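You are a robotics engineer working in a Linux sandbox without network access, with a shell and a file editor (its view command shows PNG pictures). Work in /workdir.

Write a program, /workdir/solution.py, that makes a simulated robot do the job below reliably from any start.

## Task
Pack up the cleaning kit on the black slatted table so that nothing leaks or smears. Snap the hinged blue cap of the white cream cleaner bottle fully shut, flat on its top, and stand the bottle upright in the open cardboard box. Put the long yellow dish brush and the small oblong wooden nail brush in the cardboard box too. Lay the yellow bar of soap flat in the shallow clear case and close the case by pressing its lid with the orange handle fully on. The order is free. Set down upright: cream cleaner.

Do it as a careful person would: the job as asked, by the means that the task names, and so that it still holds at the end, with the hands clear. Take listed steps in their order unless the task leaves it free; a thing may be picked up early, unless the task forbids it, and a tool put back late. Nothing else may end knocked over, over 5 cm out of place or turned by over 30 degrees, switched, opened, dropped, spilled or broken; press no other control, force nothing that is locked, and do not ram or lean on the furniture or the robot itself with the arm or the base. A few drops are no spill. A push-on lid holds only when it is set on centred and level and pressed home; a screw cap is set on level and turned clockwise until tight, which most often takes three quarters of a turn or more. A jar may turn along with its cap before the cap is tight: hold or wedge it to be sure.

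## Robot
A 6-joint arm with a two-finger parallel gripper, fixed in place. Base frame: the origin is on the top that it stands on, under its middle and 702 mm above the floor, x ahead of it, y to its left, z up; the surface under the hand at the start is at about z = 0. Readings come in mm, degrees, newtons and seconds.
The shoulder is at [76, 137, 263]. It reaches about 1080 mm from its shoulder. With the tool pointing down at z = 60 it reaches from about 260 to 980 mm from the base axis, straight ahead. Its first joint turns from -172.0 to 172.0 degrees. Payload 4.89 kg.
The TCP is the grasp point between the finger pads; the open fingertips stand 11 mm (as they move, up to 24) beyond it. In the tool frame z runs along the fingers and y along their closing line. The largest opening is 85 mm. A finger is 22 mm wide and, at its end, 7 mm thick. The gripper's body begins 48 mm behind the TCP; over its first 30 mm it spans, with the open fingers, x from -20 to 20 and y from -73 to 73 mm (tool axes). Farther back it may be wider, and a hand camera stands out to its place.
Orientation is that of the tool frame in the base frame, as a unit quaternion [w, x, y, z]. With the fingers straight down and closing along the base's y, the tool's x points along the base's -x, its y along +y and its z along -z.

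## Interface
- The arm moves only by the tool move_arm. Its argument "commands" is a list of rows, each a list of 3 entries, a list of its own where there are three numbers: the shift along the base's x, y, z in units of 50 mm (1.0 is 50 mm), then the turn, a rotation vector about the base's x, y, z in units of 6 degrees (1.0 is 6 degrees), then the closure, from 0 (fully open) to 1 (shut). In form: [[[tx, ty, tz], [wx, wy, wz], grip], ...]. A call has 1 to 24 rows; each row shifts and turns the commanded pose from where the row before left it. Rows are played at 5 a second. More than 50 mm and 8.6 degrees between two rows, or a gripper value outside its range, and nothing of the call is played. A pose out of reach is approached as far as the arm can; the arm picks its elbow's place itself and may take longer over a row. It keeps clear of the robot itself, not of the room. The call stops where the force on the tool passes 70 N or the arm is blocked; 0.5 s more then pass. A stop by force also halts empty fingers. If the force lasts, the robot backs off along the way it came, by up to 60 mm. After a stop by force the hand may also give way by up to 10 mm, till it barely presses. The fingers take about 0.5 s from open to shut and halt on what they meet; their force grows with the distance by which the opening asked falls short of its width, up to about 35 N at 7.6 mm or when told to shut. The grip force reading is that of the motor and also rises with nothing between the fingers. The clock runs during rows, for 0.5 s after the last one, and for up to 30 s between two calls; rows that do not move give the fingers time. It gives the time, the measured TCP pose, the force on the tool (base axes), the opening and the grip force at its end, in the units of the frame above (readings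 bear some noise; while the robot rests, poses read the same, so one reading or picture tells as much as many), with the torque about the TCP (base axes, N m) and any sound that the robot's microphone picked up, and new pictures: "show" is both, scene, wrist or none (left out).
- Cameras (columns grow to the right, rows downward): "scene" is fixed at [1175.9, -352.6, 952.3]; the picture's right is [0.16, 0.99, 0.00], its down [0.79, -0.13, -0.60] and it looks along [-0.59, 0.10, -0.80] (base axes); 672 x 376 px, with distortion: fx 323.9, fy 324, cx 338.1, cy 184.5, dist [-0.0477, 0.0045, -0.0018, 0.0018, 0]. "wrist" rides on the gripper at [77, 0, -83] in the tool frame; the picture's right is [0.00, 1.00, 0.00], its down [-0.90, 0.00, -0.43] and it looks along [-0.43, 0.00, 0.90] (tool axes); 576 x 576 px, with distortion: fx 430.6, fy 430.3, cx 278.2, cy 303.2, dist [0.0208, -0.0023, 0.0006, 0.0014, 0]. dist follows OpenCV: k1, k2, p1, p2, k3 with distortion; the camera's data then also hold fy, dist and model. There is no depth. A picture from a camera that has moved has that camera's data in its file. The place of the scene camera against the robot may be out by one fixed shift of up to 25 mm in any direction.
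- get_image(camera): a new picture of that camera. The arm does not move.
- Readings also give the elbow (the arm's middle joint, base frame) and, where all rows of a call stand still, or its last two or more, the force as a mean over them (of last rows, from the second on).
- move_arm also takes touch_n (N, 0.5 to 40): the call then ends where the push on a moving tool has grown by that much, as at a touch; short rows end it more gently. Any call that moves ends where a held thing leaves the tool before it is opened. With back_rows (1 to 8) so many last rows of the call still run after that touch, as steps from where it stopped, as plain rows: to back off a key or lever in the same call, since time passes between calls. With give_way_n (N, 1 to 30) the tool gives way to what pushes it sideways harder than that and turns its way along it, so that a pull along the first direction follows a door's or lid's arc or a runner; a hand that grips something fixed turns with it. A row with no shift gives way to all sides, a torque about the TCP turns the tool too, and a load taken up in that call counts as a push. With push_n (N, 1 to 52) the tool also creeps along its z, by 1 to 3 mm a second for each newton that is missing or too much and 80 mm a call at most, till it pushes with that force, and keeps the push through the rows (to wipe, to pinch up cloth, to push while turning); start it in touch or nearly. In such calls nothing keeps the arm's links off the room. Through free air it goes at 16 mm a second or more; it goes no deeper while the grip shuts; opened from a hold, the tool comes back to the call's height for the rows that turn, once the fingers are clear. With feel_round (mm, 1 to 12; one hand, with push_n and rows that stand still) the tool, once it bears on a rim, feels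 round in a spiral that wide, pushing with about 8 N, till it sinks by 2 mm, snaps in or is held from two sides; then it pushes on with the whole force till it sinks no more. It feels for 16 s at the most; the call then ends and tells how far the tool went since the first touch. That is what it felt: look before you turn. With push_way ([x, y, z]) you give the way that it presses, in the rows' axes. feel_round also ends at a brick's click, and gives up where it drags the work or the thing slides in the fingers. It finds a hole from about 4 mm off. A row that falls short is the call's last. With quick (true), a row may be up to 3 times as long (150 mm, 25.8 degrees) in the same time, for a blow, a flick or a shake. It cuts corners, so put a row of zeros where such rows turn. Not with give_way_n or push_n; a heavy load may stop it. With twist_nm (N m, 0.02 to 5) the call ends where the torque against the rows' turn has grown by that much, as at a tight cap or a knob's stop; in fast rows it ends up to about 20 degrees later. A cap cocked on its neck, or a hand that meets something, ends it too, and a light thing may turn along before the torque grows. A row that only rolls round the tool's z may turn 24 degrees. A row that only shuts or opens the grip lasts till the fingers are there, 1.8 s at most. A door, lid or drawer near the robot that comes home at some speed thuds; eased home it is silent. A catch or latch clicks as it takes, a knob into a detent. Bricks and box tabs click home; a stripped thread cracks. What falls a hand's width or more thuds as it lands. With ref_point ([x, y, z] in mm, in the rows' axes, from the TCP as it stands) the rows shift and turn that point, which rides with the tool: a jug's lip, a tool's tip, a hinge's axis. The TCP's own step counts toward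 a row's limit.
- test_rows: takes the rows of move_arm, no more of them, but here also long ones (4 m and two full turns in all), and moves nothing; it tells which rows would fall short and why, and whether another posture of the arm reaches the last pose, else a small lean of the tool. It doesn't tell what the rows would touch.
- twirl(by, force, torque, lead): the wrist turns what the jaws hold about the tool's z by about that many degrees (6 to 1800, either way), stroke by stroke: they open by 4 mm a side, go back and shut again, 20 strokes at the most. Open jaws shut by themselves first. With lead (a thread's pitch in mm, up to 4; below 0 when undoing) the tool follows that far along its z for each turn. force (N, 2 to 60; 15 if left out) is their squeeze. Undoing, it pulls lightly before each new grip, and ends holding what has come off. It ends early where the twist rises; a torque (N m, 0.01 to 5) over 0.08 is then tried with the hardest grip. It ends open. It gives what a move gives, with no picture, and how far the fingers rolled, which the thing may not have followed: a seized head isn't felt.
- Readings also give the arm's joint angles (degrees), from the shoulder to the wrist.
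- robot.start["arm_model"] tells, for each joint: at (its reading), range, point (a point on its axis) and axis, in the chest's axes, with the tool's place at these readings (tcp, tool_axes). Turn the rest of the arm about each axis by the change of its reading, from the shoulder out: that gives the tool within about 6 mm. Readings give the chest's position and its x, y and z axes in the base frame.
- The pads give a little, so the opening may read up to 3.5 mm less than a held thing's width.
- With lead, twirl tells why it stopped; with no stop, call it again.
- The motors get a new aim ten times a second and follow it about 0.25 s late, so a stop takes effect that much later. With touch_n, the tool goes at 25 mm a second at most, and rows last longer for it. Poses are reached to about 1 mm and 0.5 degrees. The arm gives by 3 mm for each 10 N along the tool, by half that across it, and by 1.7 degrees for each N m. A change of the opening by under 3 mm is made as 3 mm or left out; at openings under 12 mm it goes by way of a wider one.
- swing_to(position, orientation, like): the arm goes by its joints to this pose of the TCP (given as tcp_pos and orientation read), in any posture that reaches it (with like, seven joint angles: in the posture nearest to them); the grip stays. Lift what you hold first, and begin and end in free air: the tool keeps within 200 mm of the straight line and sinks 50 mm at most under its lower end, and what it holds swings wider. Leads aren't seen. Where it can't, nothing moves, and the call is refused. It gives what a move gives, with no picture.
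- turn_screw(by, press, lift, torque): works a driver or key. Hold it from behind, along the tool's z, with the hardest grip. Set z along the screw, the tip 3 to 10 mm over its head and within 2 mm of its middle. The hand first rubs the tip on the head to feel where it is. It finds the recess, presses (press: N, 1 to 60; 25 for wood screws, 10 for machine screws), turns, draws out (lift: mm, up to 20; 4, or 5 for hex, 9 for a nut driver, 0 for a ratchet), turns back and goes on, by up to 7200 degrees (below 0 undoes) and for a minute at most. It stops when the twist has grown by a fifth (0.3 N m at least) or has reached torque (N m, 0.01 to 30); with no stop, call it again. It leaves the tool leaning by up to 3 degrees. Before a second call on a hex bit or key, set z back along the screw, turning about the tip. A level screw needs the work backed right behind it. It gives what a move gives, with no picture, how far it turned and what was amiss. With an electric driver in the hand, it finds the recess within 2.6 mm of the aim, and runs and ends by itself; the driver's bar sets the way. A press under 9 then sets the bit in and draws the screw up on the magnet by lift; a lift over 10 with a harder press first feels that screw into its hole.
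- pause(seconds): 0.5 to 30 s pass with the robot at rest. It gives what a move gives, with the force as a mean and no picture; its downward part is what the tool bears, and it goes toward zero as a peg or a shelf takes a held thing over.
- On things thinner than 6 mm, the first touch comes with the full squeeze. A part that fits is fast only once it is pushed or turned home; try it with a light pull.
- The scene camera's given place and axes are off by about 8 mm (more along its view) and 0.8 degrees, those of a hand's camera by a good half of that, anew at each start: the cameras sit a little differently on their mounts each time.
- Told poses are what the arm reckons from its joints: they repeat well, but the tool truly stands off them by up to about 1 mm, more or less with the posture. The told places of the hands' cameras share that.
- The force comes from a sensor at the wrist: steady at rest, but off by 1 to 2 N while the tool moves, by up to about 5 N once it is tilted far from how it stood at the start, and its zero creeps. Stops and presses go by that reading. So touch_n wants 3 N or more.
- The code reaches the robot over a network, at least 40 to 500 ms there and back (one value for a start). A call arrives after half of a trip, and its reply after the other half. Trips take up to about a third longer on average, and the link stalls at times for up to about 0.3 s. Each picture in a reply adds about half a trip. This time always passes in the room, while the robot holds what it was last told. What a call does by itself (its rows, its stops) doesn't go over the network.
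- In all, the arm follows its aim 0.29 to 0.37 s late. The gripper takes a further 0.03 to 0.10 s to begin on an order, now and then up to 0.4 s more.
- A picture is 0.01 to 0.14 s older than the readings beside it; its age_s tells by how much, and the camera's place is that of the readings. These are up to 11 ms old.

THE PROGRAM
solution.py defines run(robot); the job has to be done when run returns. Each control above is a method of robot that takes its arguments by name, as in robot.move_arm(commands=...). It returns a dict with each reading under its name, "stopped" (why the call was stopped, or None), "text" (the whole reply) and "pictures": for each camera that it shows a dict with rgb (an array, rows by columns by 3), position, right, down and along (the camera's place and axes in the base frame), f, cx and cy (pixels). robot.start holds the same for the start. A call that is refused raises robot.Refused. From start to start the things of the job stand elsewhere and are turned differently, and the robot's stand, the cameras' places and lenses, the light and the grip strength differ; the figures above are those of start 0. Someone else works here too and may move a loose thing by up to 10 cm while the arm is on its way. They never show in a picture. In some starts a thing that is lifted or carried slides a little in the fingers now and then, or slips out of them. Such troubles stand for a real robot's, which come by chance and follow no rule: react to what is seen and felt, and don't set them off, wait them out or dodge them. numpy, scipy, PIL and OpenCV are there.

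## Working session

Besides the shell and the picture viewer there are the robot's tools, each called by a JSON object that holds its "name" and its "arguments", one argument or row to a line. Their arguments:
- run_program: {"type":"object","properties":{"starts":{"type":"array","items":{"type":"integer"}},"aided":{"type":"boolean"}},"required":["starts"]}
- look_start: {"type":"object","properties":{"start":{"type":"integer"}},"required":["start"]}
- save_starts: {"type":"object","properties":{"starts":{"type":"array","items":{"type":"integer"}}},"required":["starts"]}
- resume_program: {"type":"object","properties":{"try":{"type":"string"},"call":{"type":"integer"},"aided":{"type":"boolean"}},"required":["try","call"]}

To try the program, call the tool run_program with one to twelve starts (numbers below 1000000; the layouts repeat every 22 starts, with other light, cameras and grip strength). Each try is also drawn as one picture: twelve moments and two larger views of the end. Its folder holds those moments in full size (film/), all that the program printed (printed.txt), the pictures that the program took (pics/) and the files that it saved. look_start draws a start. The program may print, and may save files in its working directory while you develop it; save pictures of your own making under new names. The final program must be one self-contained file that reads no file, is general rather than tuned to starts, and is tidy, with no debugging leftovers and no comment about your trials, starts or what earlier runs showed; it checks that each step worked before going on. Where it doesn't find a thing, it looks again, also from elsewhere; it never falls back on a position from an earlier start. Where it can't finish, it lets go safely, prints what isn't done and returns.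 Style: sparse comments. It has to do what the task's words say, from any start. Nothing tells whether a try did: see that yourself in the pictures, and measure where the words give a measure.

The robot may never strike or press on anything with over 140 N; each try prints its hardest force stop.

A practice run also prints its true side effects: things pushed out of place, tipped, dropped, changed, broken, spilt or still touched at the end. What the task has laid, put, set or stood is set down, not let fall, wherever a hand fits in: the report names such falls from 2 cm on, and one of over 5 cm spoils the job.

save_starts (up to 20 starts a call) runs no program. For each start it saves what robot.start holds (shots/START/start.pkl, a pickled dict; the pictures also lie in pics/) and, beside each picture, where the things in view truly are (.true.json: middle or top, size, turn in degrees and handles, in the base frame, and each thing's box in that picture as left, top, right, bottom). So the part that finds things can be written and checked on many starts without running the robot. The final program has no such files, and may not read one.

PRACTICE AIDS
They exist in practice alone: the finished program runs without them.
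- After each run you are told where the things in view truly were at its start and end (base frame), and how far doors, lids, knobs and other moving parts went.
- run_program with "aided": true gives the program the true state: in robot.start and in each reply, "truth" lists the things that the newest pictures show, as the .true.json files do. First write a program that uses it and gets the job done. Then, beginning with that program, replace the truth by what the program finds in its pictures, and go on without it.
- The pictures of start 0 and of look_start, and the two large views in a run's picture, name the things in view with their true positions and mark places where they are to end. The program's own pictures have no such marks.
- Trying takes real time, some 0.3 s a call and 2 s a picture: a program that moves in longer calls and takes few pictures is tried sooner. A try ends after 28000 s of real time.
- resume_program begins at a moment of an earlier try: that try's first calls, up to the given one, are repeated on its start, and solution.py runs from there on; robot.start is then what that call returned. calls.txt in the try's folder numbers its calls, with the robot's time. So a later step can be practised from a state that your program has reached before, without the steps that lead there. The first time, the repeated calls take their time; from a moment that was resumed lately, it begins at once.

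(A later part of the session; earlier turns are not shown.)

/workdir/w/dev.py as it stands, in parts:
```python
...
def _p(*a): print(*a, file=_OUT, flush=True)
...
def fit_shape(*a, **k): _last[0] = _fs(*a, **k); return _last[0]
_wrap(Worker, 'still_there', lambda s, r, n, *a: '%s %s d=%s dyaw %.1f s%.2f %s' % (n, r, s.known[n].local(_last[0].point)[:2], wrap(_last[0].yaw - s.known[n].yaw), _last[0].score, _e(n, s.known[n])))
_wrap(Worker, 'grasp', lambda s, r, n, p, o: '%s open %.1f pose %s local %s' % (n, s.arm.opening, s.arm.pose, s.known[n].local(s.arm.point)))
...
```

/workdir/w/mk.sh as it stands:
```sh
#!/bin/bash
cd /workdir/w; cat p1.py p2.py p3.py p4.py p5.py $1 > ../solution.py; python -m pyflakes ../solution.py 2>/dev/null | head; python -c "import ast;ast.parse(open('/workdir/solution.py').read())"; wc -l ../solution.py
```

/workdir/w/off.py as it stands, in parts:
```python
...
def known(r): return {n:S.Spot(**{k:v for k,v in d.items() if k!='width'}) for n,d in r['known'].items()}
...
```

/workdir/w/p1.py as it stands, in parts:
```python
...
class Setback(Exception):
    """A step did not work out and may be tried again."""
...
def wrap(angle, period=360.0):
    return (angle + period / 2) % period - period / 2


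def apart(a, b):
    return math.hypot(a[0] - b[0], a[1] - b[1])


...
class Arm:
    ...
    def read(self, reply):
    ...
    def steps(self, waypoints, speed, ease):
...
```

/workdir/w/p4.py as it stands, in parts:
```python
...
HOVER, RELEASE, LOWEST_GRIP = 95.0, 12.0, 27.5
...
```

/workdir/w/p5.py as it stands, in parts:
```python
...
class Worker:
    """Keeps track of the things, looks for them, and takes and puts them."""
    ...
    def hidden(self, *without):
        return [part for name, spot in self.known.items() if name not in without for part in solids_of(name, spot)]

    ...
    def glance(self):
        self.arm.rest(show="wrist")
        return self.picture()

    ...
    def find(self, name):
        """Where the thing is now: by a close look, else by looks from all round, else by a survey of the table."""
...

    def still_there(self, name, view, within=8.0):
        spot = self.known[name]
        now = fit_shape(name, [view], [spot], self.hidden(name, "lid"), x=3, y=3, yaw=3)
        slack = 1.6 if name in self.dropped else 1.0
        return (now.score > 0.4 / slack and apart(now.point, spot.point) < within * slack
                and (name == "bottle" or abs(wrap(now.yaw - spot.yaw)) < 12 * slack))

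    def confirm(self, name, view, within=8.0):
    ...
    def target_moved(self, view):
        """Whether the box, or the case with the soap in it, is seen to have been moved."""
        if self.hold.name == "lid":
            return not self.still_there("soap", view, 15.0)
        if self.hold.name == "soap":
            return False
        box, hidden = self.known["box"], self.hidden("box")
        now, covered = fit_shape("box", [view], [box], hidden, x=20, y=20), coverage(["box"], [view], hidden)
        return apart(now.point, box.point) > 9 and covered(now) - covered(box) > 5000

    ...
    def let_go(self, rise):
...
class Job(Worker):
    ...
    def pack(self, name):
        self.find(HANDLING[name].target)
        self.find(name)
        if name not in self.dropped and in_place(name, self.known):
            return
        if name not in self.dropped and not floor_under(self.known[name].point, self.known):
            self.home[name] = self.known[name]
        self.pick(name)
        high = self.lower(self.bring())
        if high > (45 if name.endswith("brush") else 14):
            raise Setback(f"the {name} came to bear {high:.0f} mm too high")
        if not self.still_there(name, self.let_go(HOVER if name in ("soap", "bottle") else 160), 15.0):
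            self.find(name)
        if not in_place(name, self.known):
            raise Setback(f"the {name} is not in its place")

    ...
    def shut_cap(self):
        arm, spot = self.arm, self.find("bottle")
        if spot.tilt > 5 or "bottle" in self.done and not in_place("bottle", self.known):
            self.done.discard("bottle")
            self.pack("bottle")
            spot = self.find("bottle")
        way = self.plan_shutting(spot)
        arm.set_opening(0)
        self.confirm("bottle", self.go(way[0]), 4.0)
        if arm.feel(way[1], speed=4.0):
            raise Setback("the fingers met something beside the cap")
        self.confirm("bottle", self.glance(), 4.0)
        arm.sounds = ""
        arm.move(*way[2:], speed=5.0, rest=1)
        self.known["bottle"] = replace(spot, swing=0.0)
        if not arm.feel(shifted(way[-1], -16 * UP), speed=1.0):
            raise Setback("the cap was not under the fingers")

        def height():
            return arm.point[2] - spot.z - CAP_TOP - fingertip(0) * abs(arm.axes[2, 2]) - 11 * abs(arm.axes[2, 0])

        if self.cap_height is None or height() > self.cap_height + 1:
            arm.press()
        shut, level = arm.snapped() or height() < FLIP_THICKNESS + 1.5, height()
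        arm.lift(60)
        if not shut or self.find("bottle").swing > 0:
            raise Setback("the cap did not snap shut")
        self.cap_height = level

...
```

```bash
cd /workdir/runs; cut -c1-200 020_start0/dev.txt; cut -c1-200 020_start11/dev.txt
```

```text
#10 t38 take_stock [ 0.8  0.9  7.7  0.2 -0.1 -0.2] box 0.88 bottle 0.95 lid 0.85 soap 0.88 dish brush 0.86 nail brush 0.89 case 0.80
#11 t46 search bottle (550.1 48.5 0.0 y54.8 p-0 r-0 sw110 s0.86) err[ 1.1 -0.5  0. ] 
#13 t53 still_there bottle True d=[ 0.1 -0.4] dyaw 0.9 s0.97 err[ 1.1 -0.5  0. ]
#15 t58 still_there bottle True d=[ 0.3 -0.9] dyaw 1.1 s0.97 err[ 1.1 -0.5  0. ]
      #23 ['heard: click']  [553.5  52.6 238.8] open 0.0
#26 t78 press snapped True z 239.1
#29 t84 search bottle (550.4 49.1 0.0 y51.7 p-0 r-0 sw0 s0.90) err[1.4 0.1 0. ] 
#29 t84 shut_cap DONE height 8.0 T[549.0, 49.0, 103.0] y145.0 t0 cap-0.0
#30 t87 search box (820.2 -50.0 0.0 y124.6 p-0 r-0 sw0 s0.98) err[-0.8 -3.   0. ] 
#31 t90 search nail brush (522.1 -142.2 0.0 y-101.6 p0 r0 sw0 s0.98) err[ 0.1 -1.2  0. ] 
#33 t95 still_there nail brush True d=[0.7 0. ] dyaw 0.1 s0.99 err[ 0.1 -1.2  0. ]
      moved nail brush [522.0, -141.0, 17.0] -> [618.0, -114.0, 17.0] -102.0 -106.0 t 0 tcp [ 522.1 -142.5   40.5]
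#38 t103 still_there nail brush False d=[144.9  85.2] dyaw -173.8 s0.00 err[-95.9 -28.2   0. ]
  !! #38 grasp ['nail brush'] the nail brush is not where it was
  !! #38 pick ['nail brush'] the nail brush is not where it was
  !! #38 pack ['nail brush'] the nail brush is not where it was
#48 t120 search box (820.3 -50.3 0.0 y124.8 p-0 r-0 sw0 s0.99) err[-0.7 -3.3  0. ] 
#49 t123 search nail brush (618.4 -114.4 0.0 y-106.8 p0 r0 sw0 s0.93) err[ 0.4 -0.4  0. ] 
#50 t125 search nail brush (618.3 -114.8 0.0 y73.8 p0 r0 sw0 s0.97) err[ 0.3 -0.8  0. ] 
#53 t135 still_there nail brush True d=[0.3 0.5] dyaw -0.2 s1.00 err[ 0.3 -0.8  0. ]
#58 t144 still_there nail brush True d=[-0.2  0.7] dyaw 0.0 s0.97 err[ 0.3 -0.8  0. ]
#60 t147 grasp nail brush open 35.6 pose [ 618.9 -114.2   27.5   73.7    0.2   -0. ] local [ 0.8 -0.4 27.5]
#63 t157 bring [ 847.3 -127.3   35.4  -32.7    0.2  -12. ] held err[ 0.  -0.7  0.1] T[846.0, -128.0, 209.0] y148.0 t12
#66 t169 lower 0.3
      moved nail brush [847.0, -129.0, 26.0] -> [847.0, -128.0, 23.0] 148.0 147.0 t 0 tcp [ 847.7 -127.4   36. ]
#72 t178 still_there nail brush True d=[0.7 4.2] dyaw -0.8 s0.99 err[-2.5 -4.   0. ]
#72 t178 pack nail brush DONE T[847.0, -128.0, 23.0] y147.0 t0
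#74 t184 search box (820.4 -50.2 0.0 y125.0 p-0 r-0 sw0 s0.95) err[-0.6 -3.2  0. ] 
#75 t189 search dish brush (187.3 -305.2 0.0 y15.9 p0 r0 sw0 s0.89) err[-0.7 -2.2  0. ] 
#77 t197 still_there dish brush True d=[0.8 0.4] dyaw -0.1 s0.99 err[-0.7 -2.2  0. ]
#80 t203 still_there dish brush True d=[2.6 0.9] dyaw -0.2 s0.99 err[-0.7 -2.2  0. ]
#82 t207 grasp dish brush open 18.8 pose [ 196.4 -301.9   32.2   15.7   -0.     0.1] local [ 9.6  0.7 32.2]
#85 t219 bring [838.5 -35.8  40.  -43.1   0.   12.1] held err[-1.7 -0.7 -0.5] T[835.0, -28.0, 223.0] y-43.0 t12
#88 t230 lower -1.0
#94 t240 still_there dish brush True d=[ 1.1 -2.4] dyaw 0.8 s0.99 err[1.2 1.8 0. ]
#94 t240 pack dish brush DONE T[835.0, -27.0, 26.0] y-42.0 t0
#96 t245 search box (820.5 -50.6 0.0 y124.6 p-0 r-0 sw0 s0.95) err[-0.5 -3.6  0. ] 
#97 t248 search bottle (550.4 48.7 0.0 y52.2 p-0 r-0 sw0 s0.91) err[ 1.4 -0.3  0. ] 
#99 t255 still_there bottle True d=[-0.  1.] dyaw 1.0 s0.95 err[ 1.4 -0.3  0. ]
#104 t264 still_there bottle True d=[-0.3  1.1] dyaw 2.7 s0.92 err[ 1.4 -0.3  0. ]
#106 t267 grasp bottle open 39.6 pose [551.3  49.  209.7  52.3  -0.2  -0.2] local [  0.8  -0.6 209.7]
#108 t274 bring [741.  -18.6 215.7  34.8  -0.2  -0.2] held err[ 0.7  0.2 -0.1] T[739.0, -19.0, 269.0] y127.0 t1 cap0.3
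#111 t284 lower 0.0
#117 t293 still_there bottle True d=[-1.3  0.1] dyaw 2.8 s0.93 err[2.  0.9 0. ]
#117 t293 pack bottle DONE T[738.0, -19.0, 109.0] y127.0 t0 cap-0.0
#119 t299 search case (652.4 -345.2 0.0 y140.1 p0 r0 sw0 s0.96) err[ 0.4 -0.2  0. ] 
#120 t302 search soap (437.5 -218.0 0.0 y94.6 p0 r0 sw0 s0.97) err[-0.5 -1.   0. ] 
#122 t307 still_there soap True d=[ 1. -0.] dyaw -0.6 s0.99 err[-0.5 -1.   0. ]
#127 t316 still_there soap True d=[ 0.9 -0.2] dyaw -0.7 s0.96 err[-0.5 -1.   0. ]
#129 t320 grasp soap open 53.6 pose [ 437.5 -218.    27.4   94.5    0.1   -0.1] local [ 0.  -0.  27.4]
#131 t325 bring [ 652.4 -345.1   31.4  109.9    0.1   -0.1] held err[-0.1 -0.7 -0. ] T[653.0, -345.0, 65.0] y110.0 t3
#133 t330 lower -0.1
#139 t340 still_there soap True d=[1.8 1.5] dyaw -0.8 s0.98 err[ 1.5 -1.7  0. ]
#139 t340 pack soap DONE T[651.0, -343.0, 19.0] y110.0 t0
#141 t348 search case (651.8 -345.8 0.0 y140.2 p0 r0 sw0 s0.93) err[-0.2 -0.8  0. ] 
#142 t350 search soap (650.6 -344.6 4.0 y109.9 p0 r0 sw0 s0.97) err[-0.4 -1.6  0. ] 
#145 t359 search lid (566.8 -579.0 14.0 y-45.1 p-0 r-4 sw0 s0.94) err[1.4 0.6 0. ] 
#148 t367 still_there lid True d=[ 0.6 -0.2] dyaw 0.2 s0.96 err[1.4 0.6 0. ]
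#153 t375 still_there lid True d=[-0.1 -0.2] dyaw 0.1 s0.95 err[1.4 0.6 0. ]
#156 t381 grasp lid open 9.9 pose [ 549.5 -595.8   35.4  -45.1   -0.2   -4. ] local [ -0.3 -25.5  19.7]
#158 t387 still_there soap True d=[-8.3 -0.8] dyaw 5.0 s0.60 err[-0.4 -1.6  0. ]
#158 t387 bring [ 635.4 -365.1   62.7  -39.9   -0.2   -0. ] held err[1.  0.8 0.2] T[651.0, -346.0, 80.0] y-40.0 t0 piv[653.0, -345.0, 87.0] h0.1
   held lid (652.6 -346.1 43.6 y-40.1 p0 r-0 sw0 s0.96) assumed [ 652.1 -346.4   43.6] tcp z 63.3 T[651.0, -347.0, 36.0] y-40.0 t0 piv[653.0, -346.0, 44.0] h0.5
      #170 ['heard: snap']  [ 635.6 -365.9   60.4] open 9.9
#173 t410 press snapped True z 61.3
#173 t410 seat_lid True aim [ 652.  -345.8] T[651.0, -348.0, 35.0] y-40.0 t0 piv[653.0, -346.0, 42.0] h0.2 case T[653.0, -346.0, 17.0] y140.0 t0
#176 t415 close_case DONE T[651.0, -348.0, 35.0] y-40.0 t0 piv[653.0, -346.0, 42.0] h0.3
#178 t420 search bottle (738.3 -18.9 6.0 y37.7 p-0 r-0 sw0 s0.91) err[0.3 0.1 0. ] 
#180 t425 still_there bottle True d=[-0.4 -0.8] dyaw 3.5 s0.86 err[0.3 0.1 0. ]
#182 t430 still_there bottle True d=[-0.2 -1.5] dyaw 0.7 s0.81 err[0.3 0.1 0. ]
#187 t441 search bottle (738.2 -19.1 6.0 y36.1 p-0 r-0 sw0 s0.92) err[ 0.2 -0.1  0. ] 
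#187 t441 shut_cap DONE height 7.7 T[738.0, -19.0, 109.0] y127.0 t0 cap-0.0
cpu 17 pictures 55
#10 t39 take_stock [-1.9 -4.3 -6.   0.6 -0.4 -0.2] box 0.97 bottle 0.74 lid 0.94 soap 0.89 dish brush 0.84 nail brush 0.90 case 0.66
#11 t47 search bottle (681.5 -61.0 0.0 y16.8 p-0 r-0 sw109 s0.91) err[-0.5 -0.   0. ] 
#13 t52 still_there bottle True d=[-0.2 -1.5] dyaw -0.4 s0.94 err[-0.5 -0.   0. ]
#15 t58 still_there bottle True d=[ 0.4 -2. ] dyaw 1.6 s0.93 err[-0.5 -0.   0. ]
      #21 ['heard: click']  [686.7 -59.7 238.9] open 0.0
#24 t76 press snapped True z 238.8
#27 t82 search bottle (682.8 -61.1 0.0 y17.1 p-0 r-0 sw0 s0.91) err[ 0.8 -0.1  0. ] 
#27 t82 shut_cap DONE height 7.7 T[682.0, -61.0, 103.0] y106.0 t0 cap-0.0
#28 t86 search box (972.1 -135.2 0.0 y-37.8 p-0 r-0 sw0 s0.97) err[0.1 4.8 0. ] 
#29 t91 search nail brush (411.7 -295.1 0.0 y-44.1 p0 r0 sw0 s0.96) err[-0.3  0.9  0. ] 
#31 t97 still_there nail brush True d=[-0.2 -0.2] dyaw -0.0 s0.99 err[-0.3  0.9  0. ]
#35 t105 still_there nail brush True d=[-0.2  0. ] dyaw -0.0 s0.98 err[-0.3  0.9  0. ]
#37 t108 grasp nail brush open 35.7 pose [ 410.9 -294.7   29.1 -224.1   10.3   -0.3] local [-0.8 -0.3 29.1]
#40 t119 bring [ 995.1 -189.    37.5 -168.6    9.4   24. ] held err[-1.4  0.6 -0.1] T[998.0, -194.0, 210.0] y-173.0 t24
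#43 t130 lower 0.7
#49 t141 still_there nail brush True d=[0.2 7.7] dyaw -1.0 s0.98 err[-0.2 -7.5  0. ]
#49 t141 pack nail brush DONE T[998.0, -193.0, 23.0] y-173.0 t0
#51 t145 search box (971.8 -136.2 0.0 y-38.1 p-0 r-0 sw0 s0.96) err[-0.2  2.8  0. ] 
#52 t150 search dish brush (465.4 -486.5 0.0 y83.6 p0 r0 sw0 s0.89) err[ 0.4 -0.5  0. ] 
#55 t162 still_there dish brush True d=[ 2.  -0.9] dyaw -0.2 s0.99 err[ 0.4 -0.5  0. ]
#60 t171 still_there dish brush True d=[ 3.8 -0.9] dyaw -0.3 s0.99 err[ 0.4 -0.5  0. ]
#62 t175 grasp dish brush open 18.3 pose [ 466.3 -476.5   32.4   83.5    0.3    0.3] local [10.1  0.3 32.4]
#65 t185 bring [973.9 -97.7  40.3 141.7   0.3 -23.7] held err[-7.6  5.4  3.8] T[993.0, -105.0, 219.0] y140.0 t26
#68 t196 lower 4.8
      moved dish brush [993.0, -105.0, 30.0] -> [993.0, -105.0, 26.0] 142.0 144.0 t 7 tcp [974.1 -98.   45.7]
#74 t206 still_there dish brush True d=[-7.1  5. ] dyaw 2.5 s0.98 err[-3.  10.4  0. ]
#74 t206 pack dish brush DONE T[993.0, -104.0, 26.0] y144.0 t4
#76 t211 search box (971.8 -135.8 0.0 y-37.9 p-0 r-0 sw0 s0.95) err[-0.2  3.2  0. ] 
#77 t214 search bottle (681.7 -59.9 0.0 y20.8 p-0 r-0 sw0 s0.89) err[-0.3  1.1  0. ] 
#79 t221 still_there bottle True d=[ 1.7 -1.5] dyaw 1.5 s0.95 err[-0.3  1.1  0. ]
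#81 t226 still_there bottle True d=[ 2.4 -1.6] dyaw 2.1 s0.95 err[-0.3  1.1  0. ]
#83 t230 grasp bottle open 39.6 pose [681.8 -60.2 208.9  20.6  -0.2   0.2] local [ -0.   -0.4 208.9]
#85 t236 bring [ 876.3 -122.3  214.9   51.9   -0.2    0.2] held err[ 0.5  1.6 -0.4] T[877.0, -124.0, 270.0] y138.0 t0 cap0.5
#88 t247 lower 0.1
#94 t256 still_there bottle True d=[ 0.8 -0.5] dyaw 2.7 s0.97 err[0.3 2.1 0. ]
#94 t256 pack bottle DONE T[876.0, -124.0, 109.0] y137.0 t0 cap-0.0
#96 t262 search case (808.6 -338.8 0.0 y148.3 p0 r0 sw0 s0.88) err[0.6 1.2 0. ] 
#97 t265 search soap (574.1 -216.9 0.0 y-176.3 p0 r0 sw0 s0.97) err[0.1 1.1 0. ] 
#100 t276 still_there soap True d=[2.4 0.4] dyaw -0.8 s0.97 err[0.1 1.1 0. ]
#105 t285 still_there soap True d=[2.5 0.3] dyaw -0.8 s0.93 err[0.1 1.1 0. ]
#107 t289 grasp soap open 54.3 pose [ 574.5 -216.4   28.6 -176.2    0.2    0.5] local [-0.4 -0.4 28.6]
#109 t294 bring [ 809.1 -338.4   32.6 -181.7    0.2    0.5] held err[ 0.3  0.7 -0.1] T[808.0, -339.0, 65.0] y178.0 t2
#111 t299 lower -0.2
#117 t308 still_there soap True d=[2.2 0.1] dyaw -0.3 s0.98 err[-0.5  0.9  0. ]
#117 t308 pack soap DONE T[809.0, -340.0, 19.0] y178.0 t0
#119 t317 search case (807.5 -338.9 0.0 y148.2 p0 r0 sw0 s0.85) err[-0.5  1.1  0. ] 
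#120 t319 search soap (807.6 -339.3 4.0 y-1.6 p0 r0 sw0 s0.97) err[-1.4  0.7  0. ] 
#122 t325 search lid (707.9 -648.4 14.0 y-45.0 p-0 r-4 sw0 s0.97) err[0.6 2.2 0. ] 
#126 t336 still_there lid True d=[ 0.8 -0.1] dyaw 0.1 s0.97 err[0.6 2.2 0. ]
#131 t345 still_there lid True d=[ 0.9 -0.4] dyaw -0.1 s0.96 err[0.6 2.2 0. ]
#134 t351 grasp lid open 9.9 pose [ 690.  -665.5   36.8  -44.1  -10.1   -4.1] local [ -0.6 -26.3  21. ]
#136 t357 still_there soap True d=[ 5.3 -2.7] dyaw -1.8 s0.61 err[-1.4  0.7  0. ]
#136 t357 bring [ 793.2 -361.1   64.   -31.7  -10.1   -0. ] held err[-0.1  2.3 -0. ] T[808.0, -341.0, 81.0] y-32.0 t0 piv[809.0, -340.0, 88.0] h0.1
   held lid (808.2 -340.0 43.7 y-31.6 p-0 r0 sw0 s0.97) assumed [ 807.4 -339.    43.7] tcp z 64.7 T[807.0, -342.0, 36.0] y-32.0 t0 piv[808.0, -340.0, 44.0] h0.4
      #152 ['heard: snap']  [ 793.7 -361.6   62.5] open 9.9
#155 t386 press snapped True z 62.9
#155 t386 seat_lid True aim [ 807.6 -339.1] T[807.0, -342.0, 35.0] y-32.0 t0 piv[808.0, -340.0, 42.0] h0.4 case T[808.0, -340.0, 17.0] y-32.0 t0
#158 t391 close_case DONE T[807.0, -342.0, 35.0] y-32.0 t0 piv[808.0, -340.0, 42.0] h0.4
#160 t398 search bottle (875.2 -123.5 6.0 y46.3 p-0 r-0 sw0 s0.89) err[-0.8  0.5  0. ] 
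#162 t404 still_there bottle True d=[-0.1 -1.9] dyaw 1.5 s0.84 err[-0.8  0.5  0. ]
#164 t409 still_there bottle True d=[-0.3 -2.6] dyaw 1.7 s0.77 err[-0.8  0.5  0. ]
#169 t421 search bottle (875.6 -123.7 6.0 y46.3 p-0 r-0 sw0 s0.90) err[-0.4  0.3  0. ] 
#169 t421 shut_cap DONE height 7.6 T[876.0, -124.0, 109.0] y137.0 t0 cap-0.0
cpu 18 pictures 50
```

View /workdir/runs/020_start11/film.png

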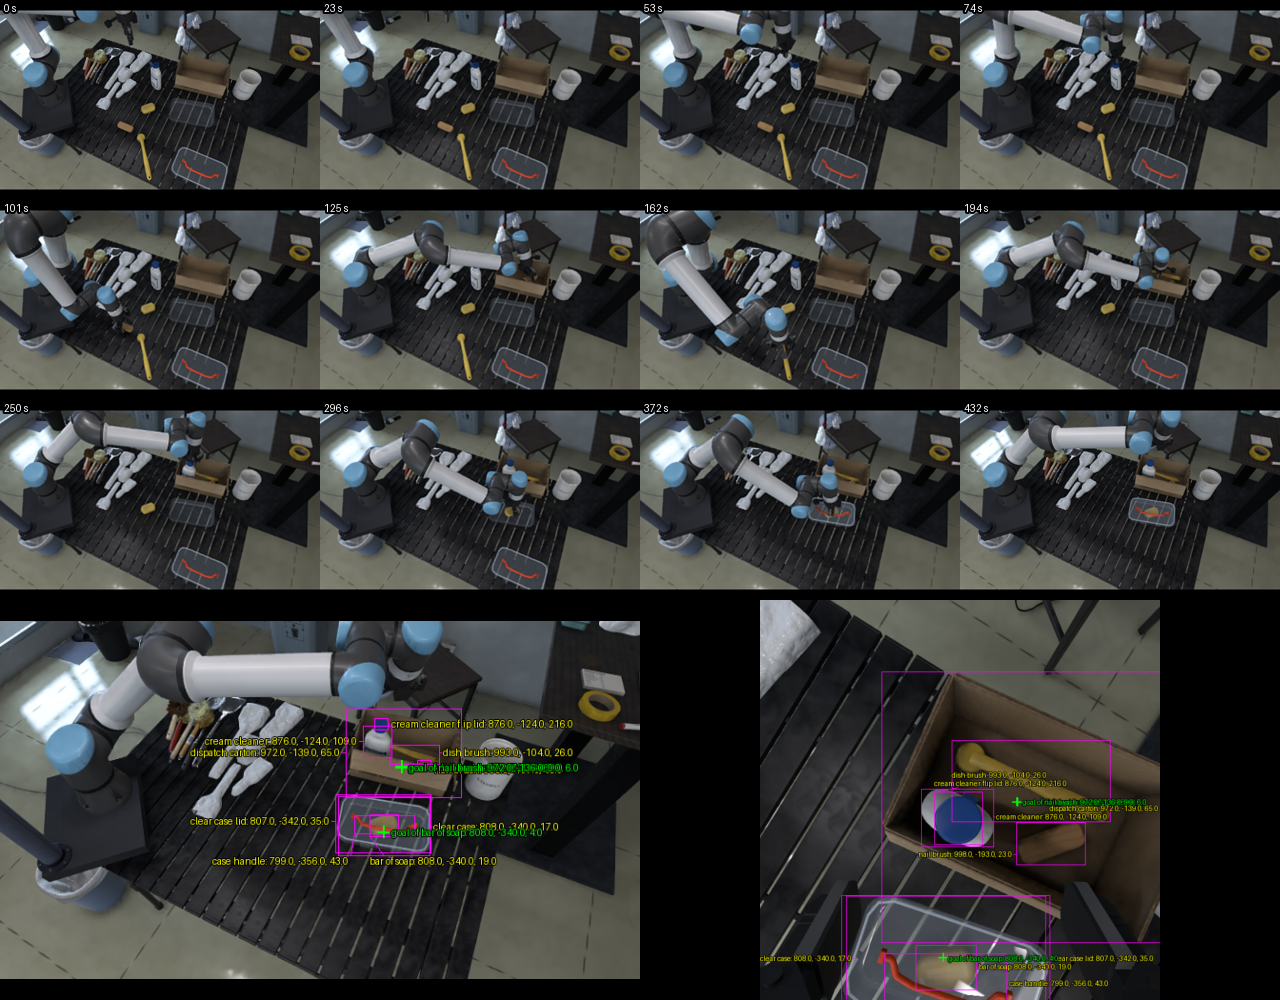

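```bash
cd /workdir/w; python - <<'E'
s=open('p5.py').read()
s=s.replace('''    def still_there(self, name, view, within=8.0):
        spot = self.known[name]
        now = fit_shape(name, [view], [spot], self.hidden(name, "lid"), x=3, y=3, yaw=3)
        slack = 1.6 if name in self.dropped else 1.0
        return (now.score > 0.4 / slack and apart(now.point, spot.point) < within * slack
                and (name == "bottle" or abs(wrap(now.yaw - spot.yaw)) < 12 * slack))
''','''    def still_there(self, name, view, within):
        """The thing as the view shows it, if that is about where it was."""
        spot = self.known[name]
        now = fit_shape(name, [view], [spot], self.hidden(name, "lid"), x=3, y=3, yaw=3)
        slack = 1.6 if name in self.dropped else 1.0
        near = apart(now.point, spot.point) < within * slack and (name == "bottle" or abs(wrap(now.yaw - spot.yaw)) < 12 * slack)
        return now if near and now.score > 0.4 / slack else None
''')
s=s.replace('''        if not self.still_there(name, self.let_go(HOVER if name in ("soap", "bottle") else 160), 15.0):
            self.find(name)
''','''        view = self.let_go(160.0 if name.endswith("brush") else HOVER)
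        self.known[name] = self.still_there(name, view, 20.0) or self.find(name)
''')
s=s.replace('way[0]), 4.0)','way[0]), 6.0)').replace('self.glance(), 4.0)','self.glance(), 6.0)').replace('self.still_there("soap", view, 15.0)','self.still_there("soap", view, 25.0)')
open('p5.py','w').write(s)
s=open('dev.py').read()
s=s.replace("% (n, r, s.known[n].local","% (n, bool(r), s.known[n].local")
open('dev.py','w').write(s)
E
cat > drop.py <<'E'
# ---- deliberate drops
_rng = [None]; _left = {'nail brush': 1, 'dish brush': 1, 'bottle': 1, 'soap': 1, 'lid': 1}; _armed = [None]
_bring = Worker.bring
def _b(self):
    n = self.hold.name
    if _rng[0] is None: _rng[0] = np.random.default_rng(int(abs(self.eye.mount).sum() * 1e4))
    if _left.get(n): _left[n] -= 1; _armed[0] = _rng[0].uniform(0.1, 0.97)
    try: return _bring(self)
    finally: _armed[0] = None
Worker.bring = _b
_play = Arm.play
def _pl(self, steps, show='none', **o):
    if _armed[0] is not None and self.loaded and len(steps) > 4:
        k = max(1, min(int(_armed[0] * len(steps)), len(steps) - 2)); f = _armed[0]; _armed[0] = None
        row = lambda s, c: [[float(v) / 50 for v in s[:3]], [float(v) / 6 for v in s[3:]], c]
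        c = float(np.interp(self.opening + 3.5, [0, 17.2, 25.6, 37.9, 60.1, 85.3], [1, 0.8, 0.7, 0.55, 0.3, 0]))
        rows = [row(s, 1.0) for s in steps[:k]] + [row(s, c) for s in steps[k:k + 2]] + [row(np.zeros(6), c)] * 4 + [row(np.zeros(6), 1.0)] * 3
        if len(rows) > 24: self.read(self.robot.move_arm(commands=rows[:-24])); rows = rows[-24:]
        self.read(self.robot.move_arm(commands=rows)); _p('  == DROP at %.2f' % f, self.point, self.opening)
        if self.opening > 3: _p('  == still held')
        raise Setback('dropped on purpose')
    return _play(self, steps, show, **o)
Arm.play = _pl
E
./mk.sh "dev.py drop.py"
```

```text
1590 ../solution.py
```

{"name": "run_program", "arguments": {
  "starts": [1,10,12,15],
  "aided": true
}}

```text
start 1: the program crashed; ended at 234 s after 92 calls; force stops 0; side effects: dish brush is still touched; picture: runs/021_start1/film.png
truly, at the start (base frame, mm): cream cleaner flip lid middle [498.0, -34.0, 224.0], turned to 110.0 degrees (shut 0.0, open 150.0); cream cleaner middle [522.0, -54.0, 103.0], turned 50.0 degrees; carton top [821.0, -11.0, 6.0], turned -50.0 degrees; dish brush middle [257.0, -232.0, 20.0], turned -45.0 degrees; dispatch carton middle [820.0, -14.0, 65.0], turned -50.0 degrees; nail brush middle [534.0, -180.0, 17.0], turned 48.0 degrees; bar of soap middle [366.0, -223.0, 15.0], turned -66.0 degrees; clear case top [709.0, -274.0, 4.0], turned -52.0 degrees; clear case middle [709.0, -274.0, 17.0], turned -52.0 degrees
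truly, at the end (base frame, mm): cream cleaner flip lid middle [522.0, -54.0, 210.0], turned to -0.0 degrees (shut 0.0, open 150.0); cream cleaner middle [522.0, -54.0, 103.0], turned 50.0 degrees; carton top [821.0, -11.0, 6.0], turned -50.0 degrees; dish brush middle [258.0, -231.0, 59.0], turned -45.0 degrees; dispatch carton middle [820.0, -14.0, 65.0], turned -50.0 degrees; nail brush middle [584.0, -154.0, 17.0], turned 48.0 degrees; bar of soap middle [366.0, -223.0, 15.0], turned -66.0 degrees; clear case top [711.0, -276.0, 4.0], turned -52.0 degrees; clear case middle [711.0, -276.0, 17.0], turned -52.0 degrees; sauce ladle sleeve middle [271.0, 81.0, 7.0]; flat brush sleeve middle [373.0, 91.0, 8.0]
truly, parts that move: cream cleaner flip lid turns from 0 (shut) to 150 (open) degrees: 110 at the start, -0 to 110 on the way, -0 at the end; case handle turns from 0 (shut) to 180 (open) degrees: -0 at the start, -0 to -0 on the way, -0 at the end
Setback in packing the nail brush: the fingers met something at the nail brush
Setback in packing the nail brush: the nail brush is not where it was
Setback in packing the nail brush: the nail brush is not where it was
Traceback (most recent call last):
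  File "solution.py", line 1565, in run
    try: _run(robot)
         ~~~~^^^^^^^
  File "solution.py", line 1490, in run
    left = job.work()
  File "solution.py", line 1473, in work
    step()
    ~~~~^^
  File "solution.py", line 1463, in <lambda>
    ("dish brush", None, "packing the dish brush", lambda: self.pack("dish brush")),
                                                           ~~~~~~~~~^^^^^^^^^^^^^^
  File "solution.py", line 1528, in g
    try: r = f(self, *a, **k)
             ~^^^^^^^^^^^^^^^
  File "solution.py", line 1353, in pack
    high = self.lower(self.bring())
                      ~~~~~~~~~~^^
  File "solution.py", line 1575, in _b
    try: return _bring(self)
                ~~~~~~^^^^^^
  File "solution.py", line 1528, in g
    try: r = f(self, *a, **k)
             ~^^^^^^^^^^^^^^^
  File "solution.py", line 1286, in bring
    view = self.go(shifted(pose, self.hold.handling.rise * UP))
  File "solution.py", line 1116, in go
    self.arm.move(*way, speed=32.0 if self.hold else 47.0, rest=1, show="wrist")
    ~~~~~~~~~~~~~^^^^^^^^^^^^^^^^^^^^^^^^^^^^^^^^^^^^^^^^^^^^^^^^^^^^^^^^^^^^^^^
  File "solution.py", line 261, in move
    if not self.play(steps, **options):
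           ~~~~~~~~~^^^^^^^^^^^^^^^^^^
  File "solution.py", line 1585, in _pl
    if len(rows) > 24: self.read(self.robot.move_arm(commands=rows[:-24])); rows = rows[-24:]
                                 ~~~~~~~~~~~~~~~~~~~^^^^^^^^^^^^^^^^^^^^^
Refused: the rows must be a list of 1 to 24 entries

start 10: the program ran to its end; ended at 1137 s after 492 calls; force stops 0; side effects: clear case was pushed out of place; dish brush was dropped, not set down; dish brush was let fall 31 cm into its place; picture: runs/021_start10/film.png
truly, at the start (base frame, mm): cream cleaner flip lid middle [459.0, -64.0, 224.0], turned to 110.0 degrees (shut 0.0, open 150.0); cream cleaner middle [480.0, -85.0, 103.0], turned 44.0 degrees; carton top [762.0, 31.0, 6.0], turned -44.0 degrees; dish brush middle [293.0, -399.0, 20.0], turned -43.0 degrees; dispatch carton middle [762.0, 28.0, 65.0], turned -44.0 degrees; nail brush middle [458.0, -276.0, 17.0], turned -144.0 degrees; bar of soap middle [397.0, -167.0, 15.0], turned -130.0 degrees; clear case top [720.0, -389.0, 4.0], turned -41.0 degrees; clear case middle [720.0, -389.0, 17.0], turned -41.0 degrees
truly, at the end (base frame, mm): cream cleaner flip lid middle [690.0, 25.0, 216.0], turned to -0.0 degrees (shut 0.0, open 150.0); cream cleaner middle [690.0, 25.0, 109.0], turned -45.0 degrees; carton top [762.0, 31.0, 6.0], turned -44.0 degrees; dish brush middle [794.0, 48.0, 26.0], turned -32.0 degrees; dispatch carton middle [762.0, 28.0, 65.0], turned -44.0 degrees; nail brush middle [801.0, -47.0, 23.0], turned 159.0 degrees; bar of soap middle [780.0, -301.0, 19.0], turned -40.0 degrees; clear case top [779.0, -301.0, 4.0], turned -41.0 degrees; clear case middle [779.0, -301.0, 17.0], turned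 -41.0 degrees; case handle middle [552.0, -593.0, 32.0], turned to 87.3 degrees (shut 0.0, open 180.0); clear case lid middle [550.0, -595.0, 7.0], turned -45.0 degrees
truly, parts that move: cream cleaner flip lid turns from 0 (shut) to 150 (open) degrees: 110 at the start, -0 to 110 on the way, -0 at the end; case handle turns from 0 (shut) to 180 (open) degrees: -0 at the start, -0 to 87.3 on the way, 87.3 at the end
Setback in packing the nail brush: dropped on purpose
Setback in packing the dish brush: dropped on purpose
Setback in standing the bottle in the box: dropped on purpose
Setback in laying the soap in the case: dropped on purpose
Setback in closing the case: dropped on purpose
Setback in closing the case: it slipped out of the fingers
Setback in closing the case: it slipped out of the fingers
Setback in closing the case: the case is not where it was
Setback in closing the case: the lid is not where it was
Setback in closing the case: the lid is not where it was
Setback in closing the case: the lid is not where it was
Setback in closing the case: the lid is not where it was
Setback in closing the case: the lid is not where it was
Not done: closing the case

start 12: the program ran to its end; ended at 1180 s after 483 calls; force stops 0; side effects: dish brush was dropped, not set down; nail brush was dropped, not set down; dish brush was let fall 20 cm into its place; nail brush was let fall 16 cm into its place; picture: runs/021_start12/film.png
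truly, at the start (base frame, mm): cream cleaner flip lid middle [475.0, 38.0, 224.0], turned to 110.0 degrees (shut 0.0, open 150.0); cream cleaner middle [498.0, 17.0, 103.0], turned 48.0 degrees; carton top [882.0, -70.0, 6.0], turned -55.0 degrees; dish brush middle [398.0, -419.0, 20.0], turned 157.0 degrees; dispatch carton middle [881.0, -74.0, 65.0], turned -55.0 degrees; nail brush middle [488.0, -287.0, 17.0], turned -170.0 degrees; bar of soap middle [401.0, -220.0, 15.0], turned 84.0 degrees; clear case top [743.0, -318.0, 4.0], turned -45.0 degrees; clear case middle [743.0, -318.0, 17.0], turned -45.0 degrees
truly, at the end (base frame, mm): cream cleaner flip lid middle [864.0, -73.0, 216.0], turned to -0.0 degrees (shut 0.0, open 150.0); cream cleaner middle [864.0, -73.0, 109.0], turned 62.0 degrees; carton top [891.0, -64.0, 6.0], turned -53.0 degrees; dish brush middle [774.0, -228.0, 12.0], turned 133.0 degrees; dispatch carton middle [890.0, -67.0, 65.0], turned -53.0 degrees; nail brush middle [801.0, -168.0, 18.0], turned 125.0 degrees; bar of soap middle [746.0, -384.0, 19.0], turned 108.0 degrees; clear case top [749.0, -385.0, 4.0], turned -42.0 degrees; clear case middle [749.0, -385.0, 17.0], turned -42.0 degrees; case handle middle [737.0, -399.0, 43.0], turned to 1.8 degrees (shut 0.0, open 180.0); clear case lid middle [748.0, -387.0, 35.0], turned -42.0 degrees
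truly, parts that move: cream cleaner flip lid turns from 0 (shut) to 150 (open) degrees: 110 at the start, -0 to 110 on the way, -0 at the end; case handle turns from 0 (shut) to 180 (open) degrees: -0 at the start, -0 to 3.5 on the way, 1.8 at the end
Setback in packing the nail brush: dropped on purpose
Setback in packing the nail brush: there is no room to move the nail brush
Setback in packing the nail brush: there is no room to move the nail brush
Setback in packing the dish brush: dropped on purpose
Setback in packing the dish brush: there is no room to move the dish brush
Setback in packing the dish brush: there is no room to move the dish brush
Setback in standing the bottle in the box: dropped on purpose
Setback in laying the soap in the case: dropped on purpose
Setback in closing the case: dropped on purpose
Setback in packing the nail brush: there is no room to move the nail brush
Setback in packing the nail brush: there is no room to move the nail brush
Setback in packing the nail brush: there is no room to move the nail brush
Setback in packing the dish brush: there is no room to move the dish brush
Setback in packing the dish brush: there is no room to move the dish brush
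Setback in packing the dish brush: there is no room to move the dish brush
Setback in packing the nail brush: there is no room to move the nail brush
Setback in packing the nail brush: there is no room to move the nail brush
Setback in packing the nail brush: there is no room to move the nail brush
Setback in packing the dish brush: there is no room to move the dish brush
Setback in packing the dish brush: there is no room to move the dish brush
Setback in packing the dish brush: there is no room to move the dish brush
Not done: packing the nail brush; packing the dish brush

start 15: the program ran to its end; ended at 2086 s after 785 calls; force stops 0; side effects: clear case was pushed out of place; picture: runs/021_start15/film.png
truly, at the start (base frame, mm): cream cleaner flip lid middle [441.0, 42.0, 224.0], turned to 110.0 degrees (shut 0.0, open 150.0); cream cleaner middle [436.0, 12.0, 103.0], turned -9.0 degrees; carton top [758.0, 20.0, 6.0], turned -44.0 degrees; dish brush middle [225.0, -250.0, 20.0], turned 176.0 degrees; dispatch carton middle [758.0, 17.0, 65.0], turned -44.0 degrees; nail brush middle [336.0, -418.0, 17.0], turned -78.0 degrees; bar of soap middle [390.0, -136.0, 15.0], turned 157.0 degrees; clear case top [688.0, -300.0, 4.0], turned 126.0 degrees; clear case middle [688.0, -300.0, 17.0], turned 126.0 degrees; flat brush middle [340.0, 128.0, 13.0], turned 34.0 degrees; flat brush sleeve middle [338.0, 126.0, 8.0]; laundry brush middle [363.0, 238.0, 36.0], turned 50.0 degrees; laundry brush sleeve middle [362.0, 236.0, 16.0]
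truly, at the end (base frame, mm): cream cleaner middle [767.0, 29.0, 109.0], turned -6.0 degrees; dish brush middle [223.0, -248.0, 20.0], turned 175.0 degrees; dispatch carton middle [758.0, 17.0, 65.0], turned -44.0 degrees; nail brush middle [315.0, -426.0, 28.0], turned 102.0 degrees; bar of soap middle [390.0, -136.0, 15.0], turned 157.0 degrees; clear case top [244.0, -357.0, 23.0], turned -78.0 degrees; clear case middle [244.0, -359.0, 36.0], turned -78.0 degrees
truly, parts that move: cream cleaner flip lid turns from 0 (shut) to 150 (open) degrees: 110 at the start, 0 to 110 on the way, -0 at the end; case handle turns from 0 (shut) to 180 (open) degrees: -0 at the start, -0 to -0 on the way, -0 at the end
Setback in packing the nail brush: dropped on purpose
Setback in packing the nail brush: the nail brush came to bear 131 mm too high
Setback in packing the nail brush: stopped in row 3: the held thing left the tool; the commanded pose is now the measured one
Setback in packing the dish brush: the fingers met something at the dish brush
Setback in packing the dish brush: the fingers met something at the dish brush
Setback in packing the dish brush: the fingers met something at the dish brush
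Setback in standing the bottle in the box: dropped on purpose
Setback in laying the soap in the case: the case was not found
Setback in laying the soap in the case: the case was not found
Setback in laying the soap in the case: the case was not found
Setback in packing the nail brush: the box is not where it was
Setback in packing the nail brush: the nail brush came to bear 114 mm too high
Setback in packing the nail brush: the nail brush came to bear 115 mm too high
Setback in packing the dish brush: there is no room to move the dish brush
Setback in packing the dish brush: there is no room to move the dish brush
Setback in packing the dish brush: there is no room to move the dish brush
Setback in laying the soap in the case: the case was not found
Setback in laying the soap in the case: the case was not found
Setback in laying the soap in the case: the case was not found
Setback in packing the nail brush: stopped in row 3: the held thing left the tool; the commanded pose is now the measured one
Setback in packing the nail brush: the nail brush came to bear 116 mm too high
Setback in packing the nail brush: the nail brush came to bear 114 mm too high
Setback in packing the dish brush: there is no room to move the dish brush
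Setback in packing the dish brush: there is no room to move the dish brush
Setback in packing the dish brush: there is no room to move the dish brush
Setback in laying the soap in the case: the case was not found
Setback in laying the soap in the case: the case was not found
Setback in laying the soap in the case: the case was not found
Not done: packing the nail brush; packing the dish brush; laying the soap in the case; closing the case
```

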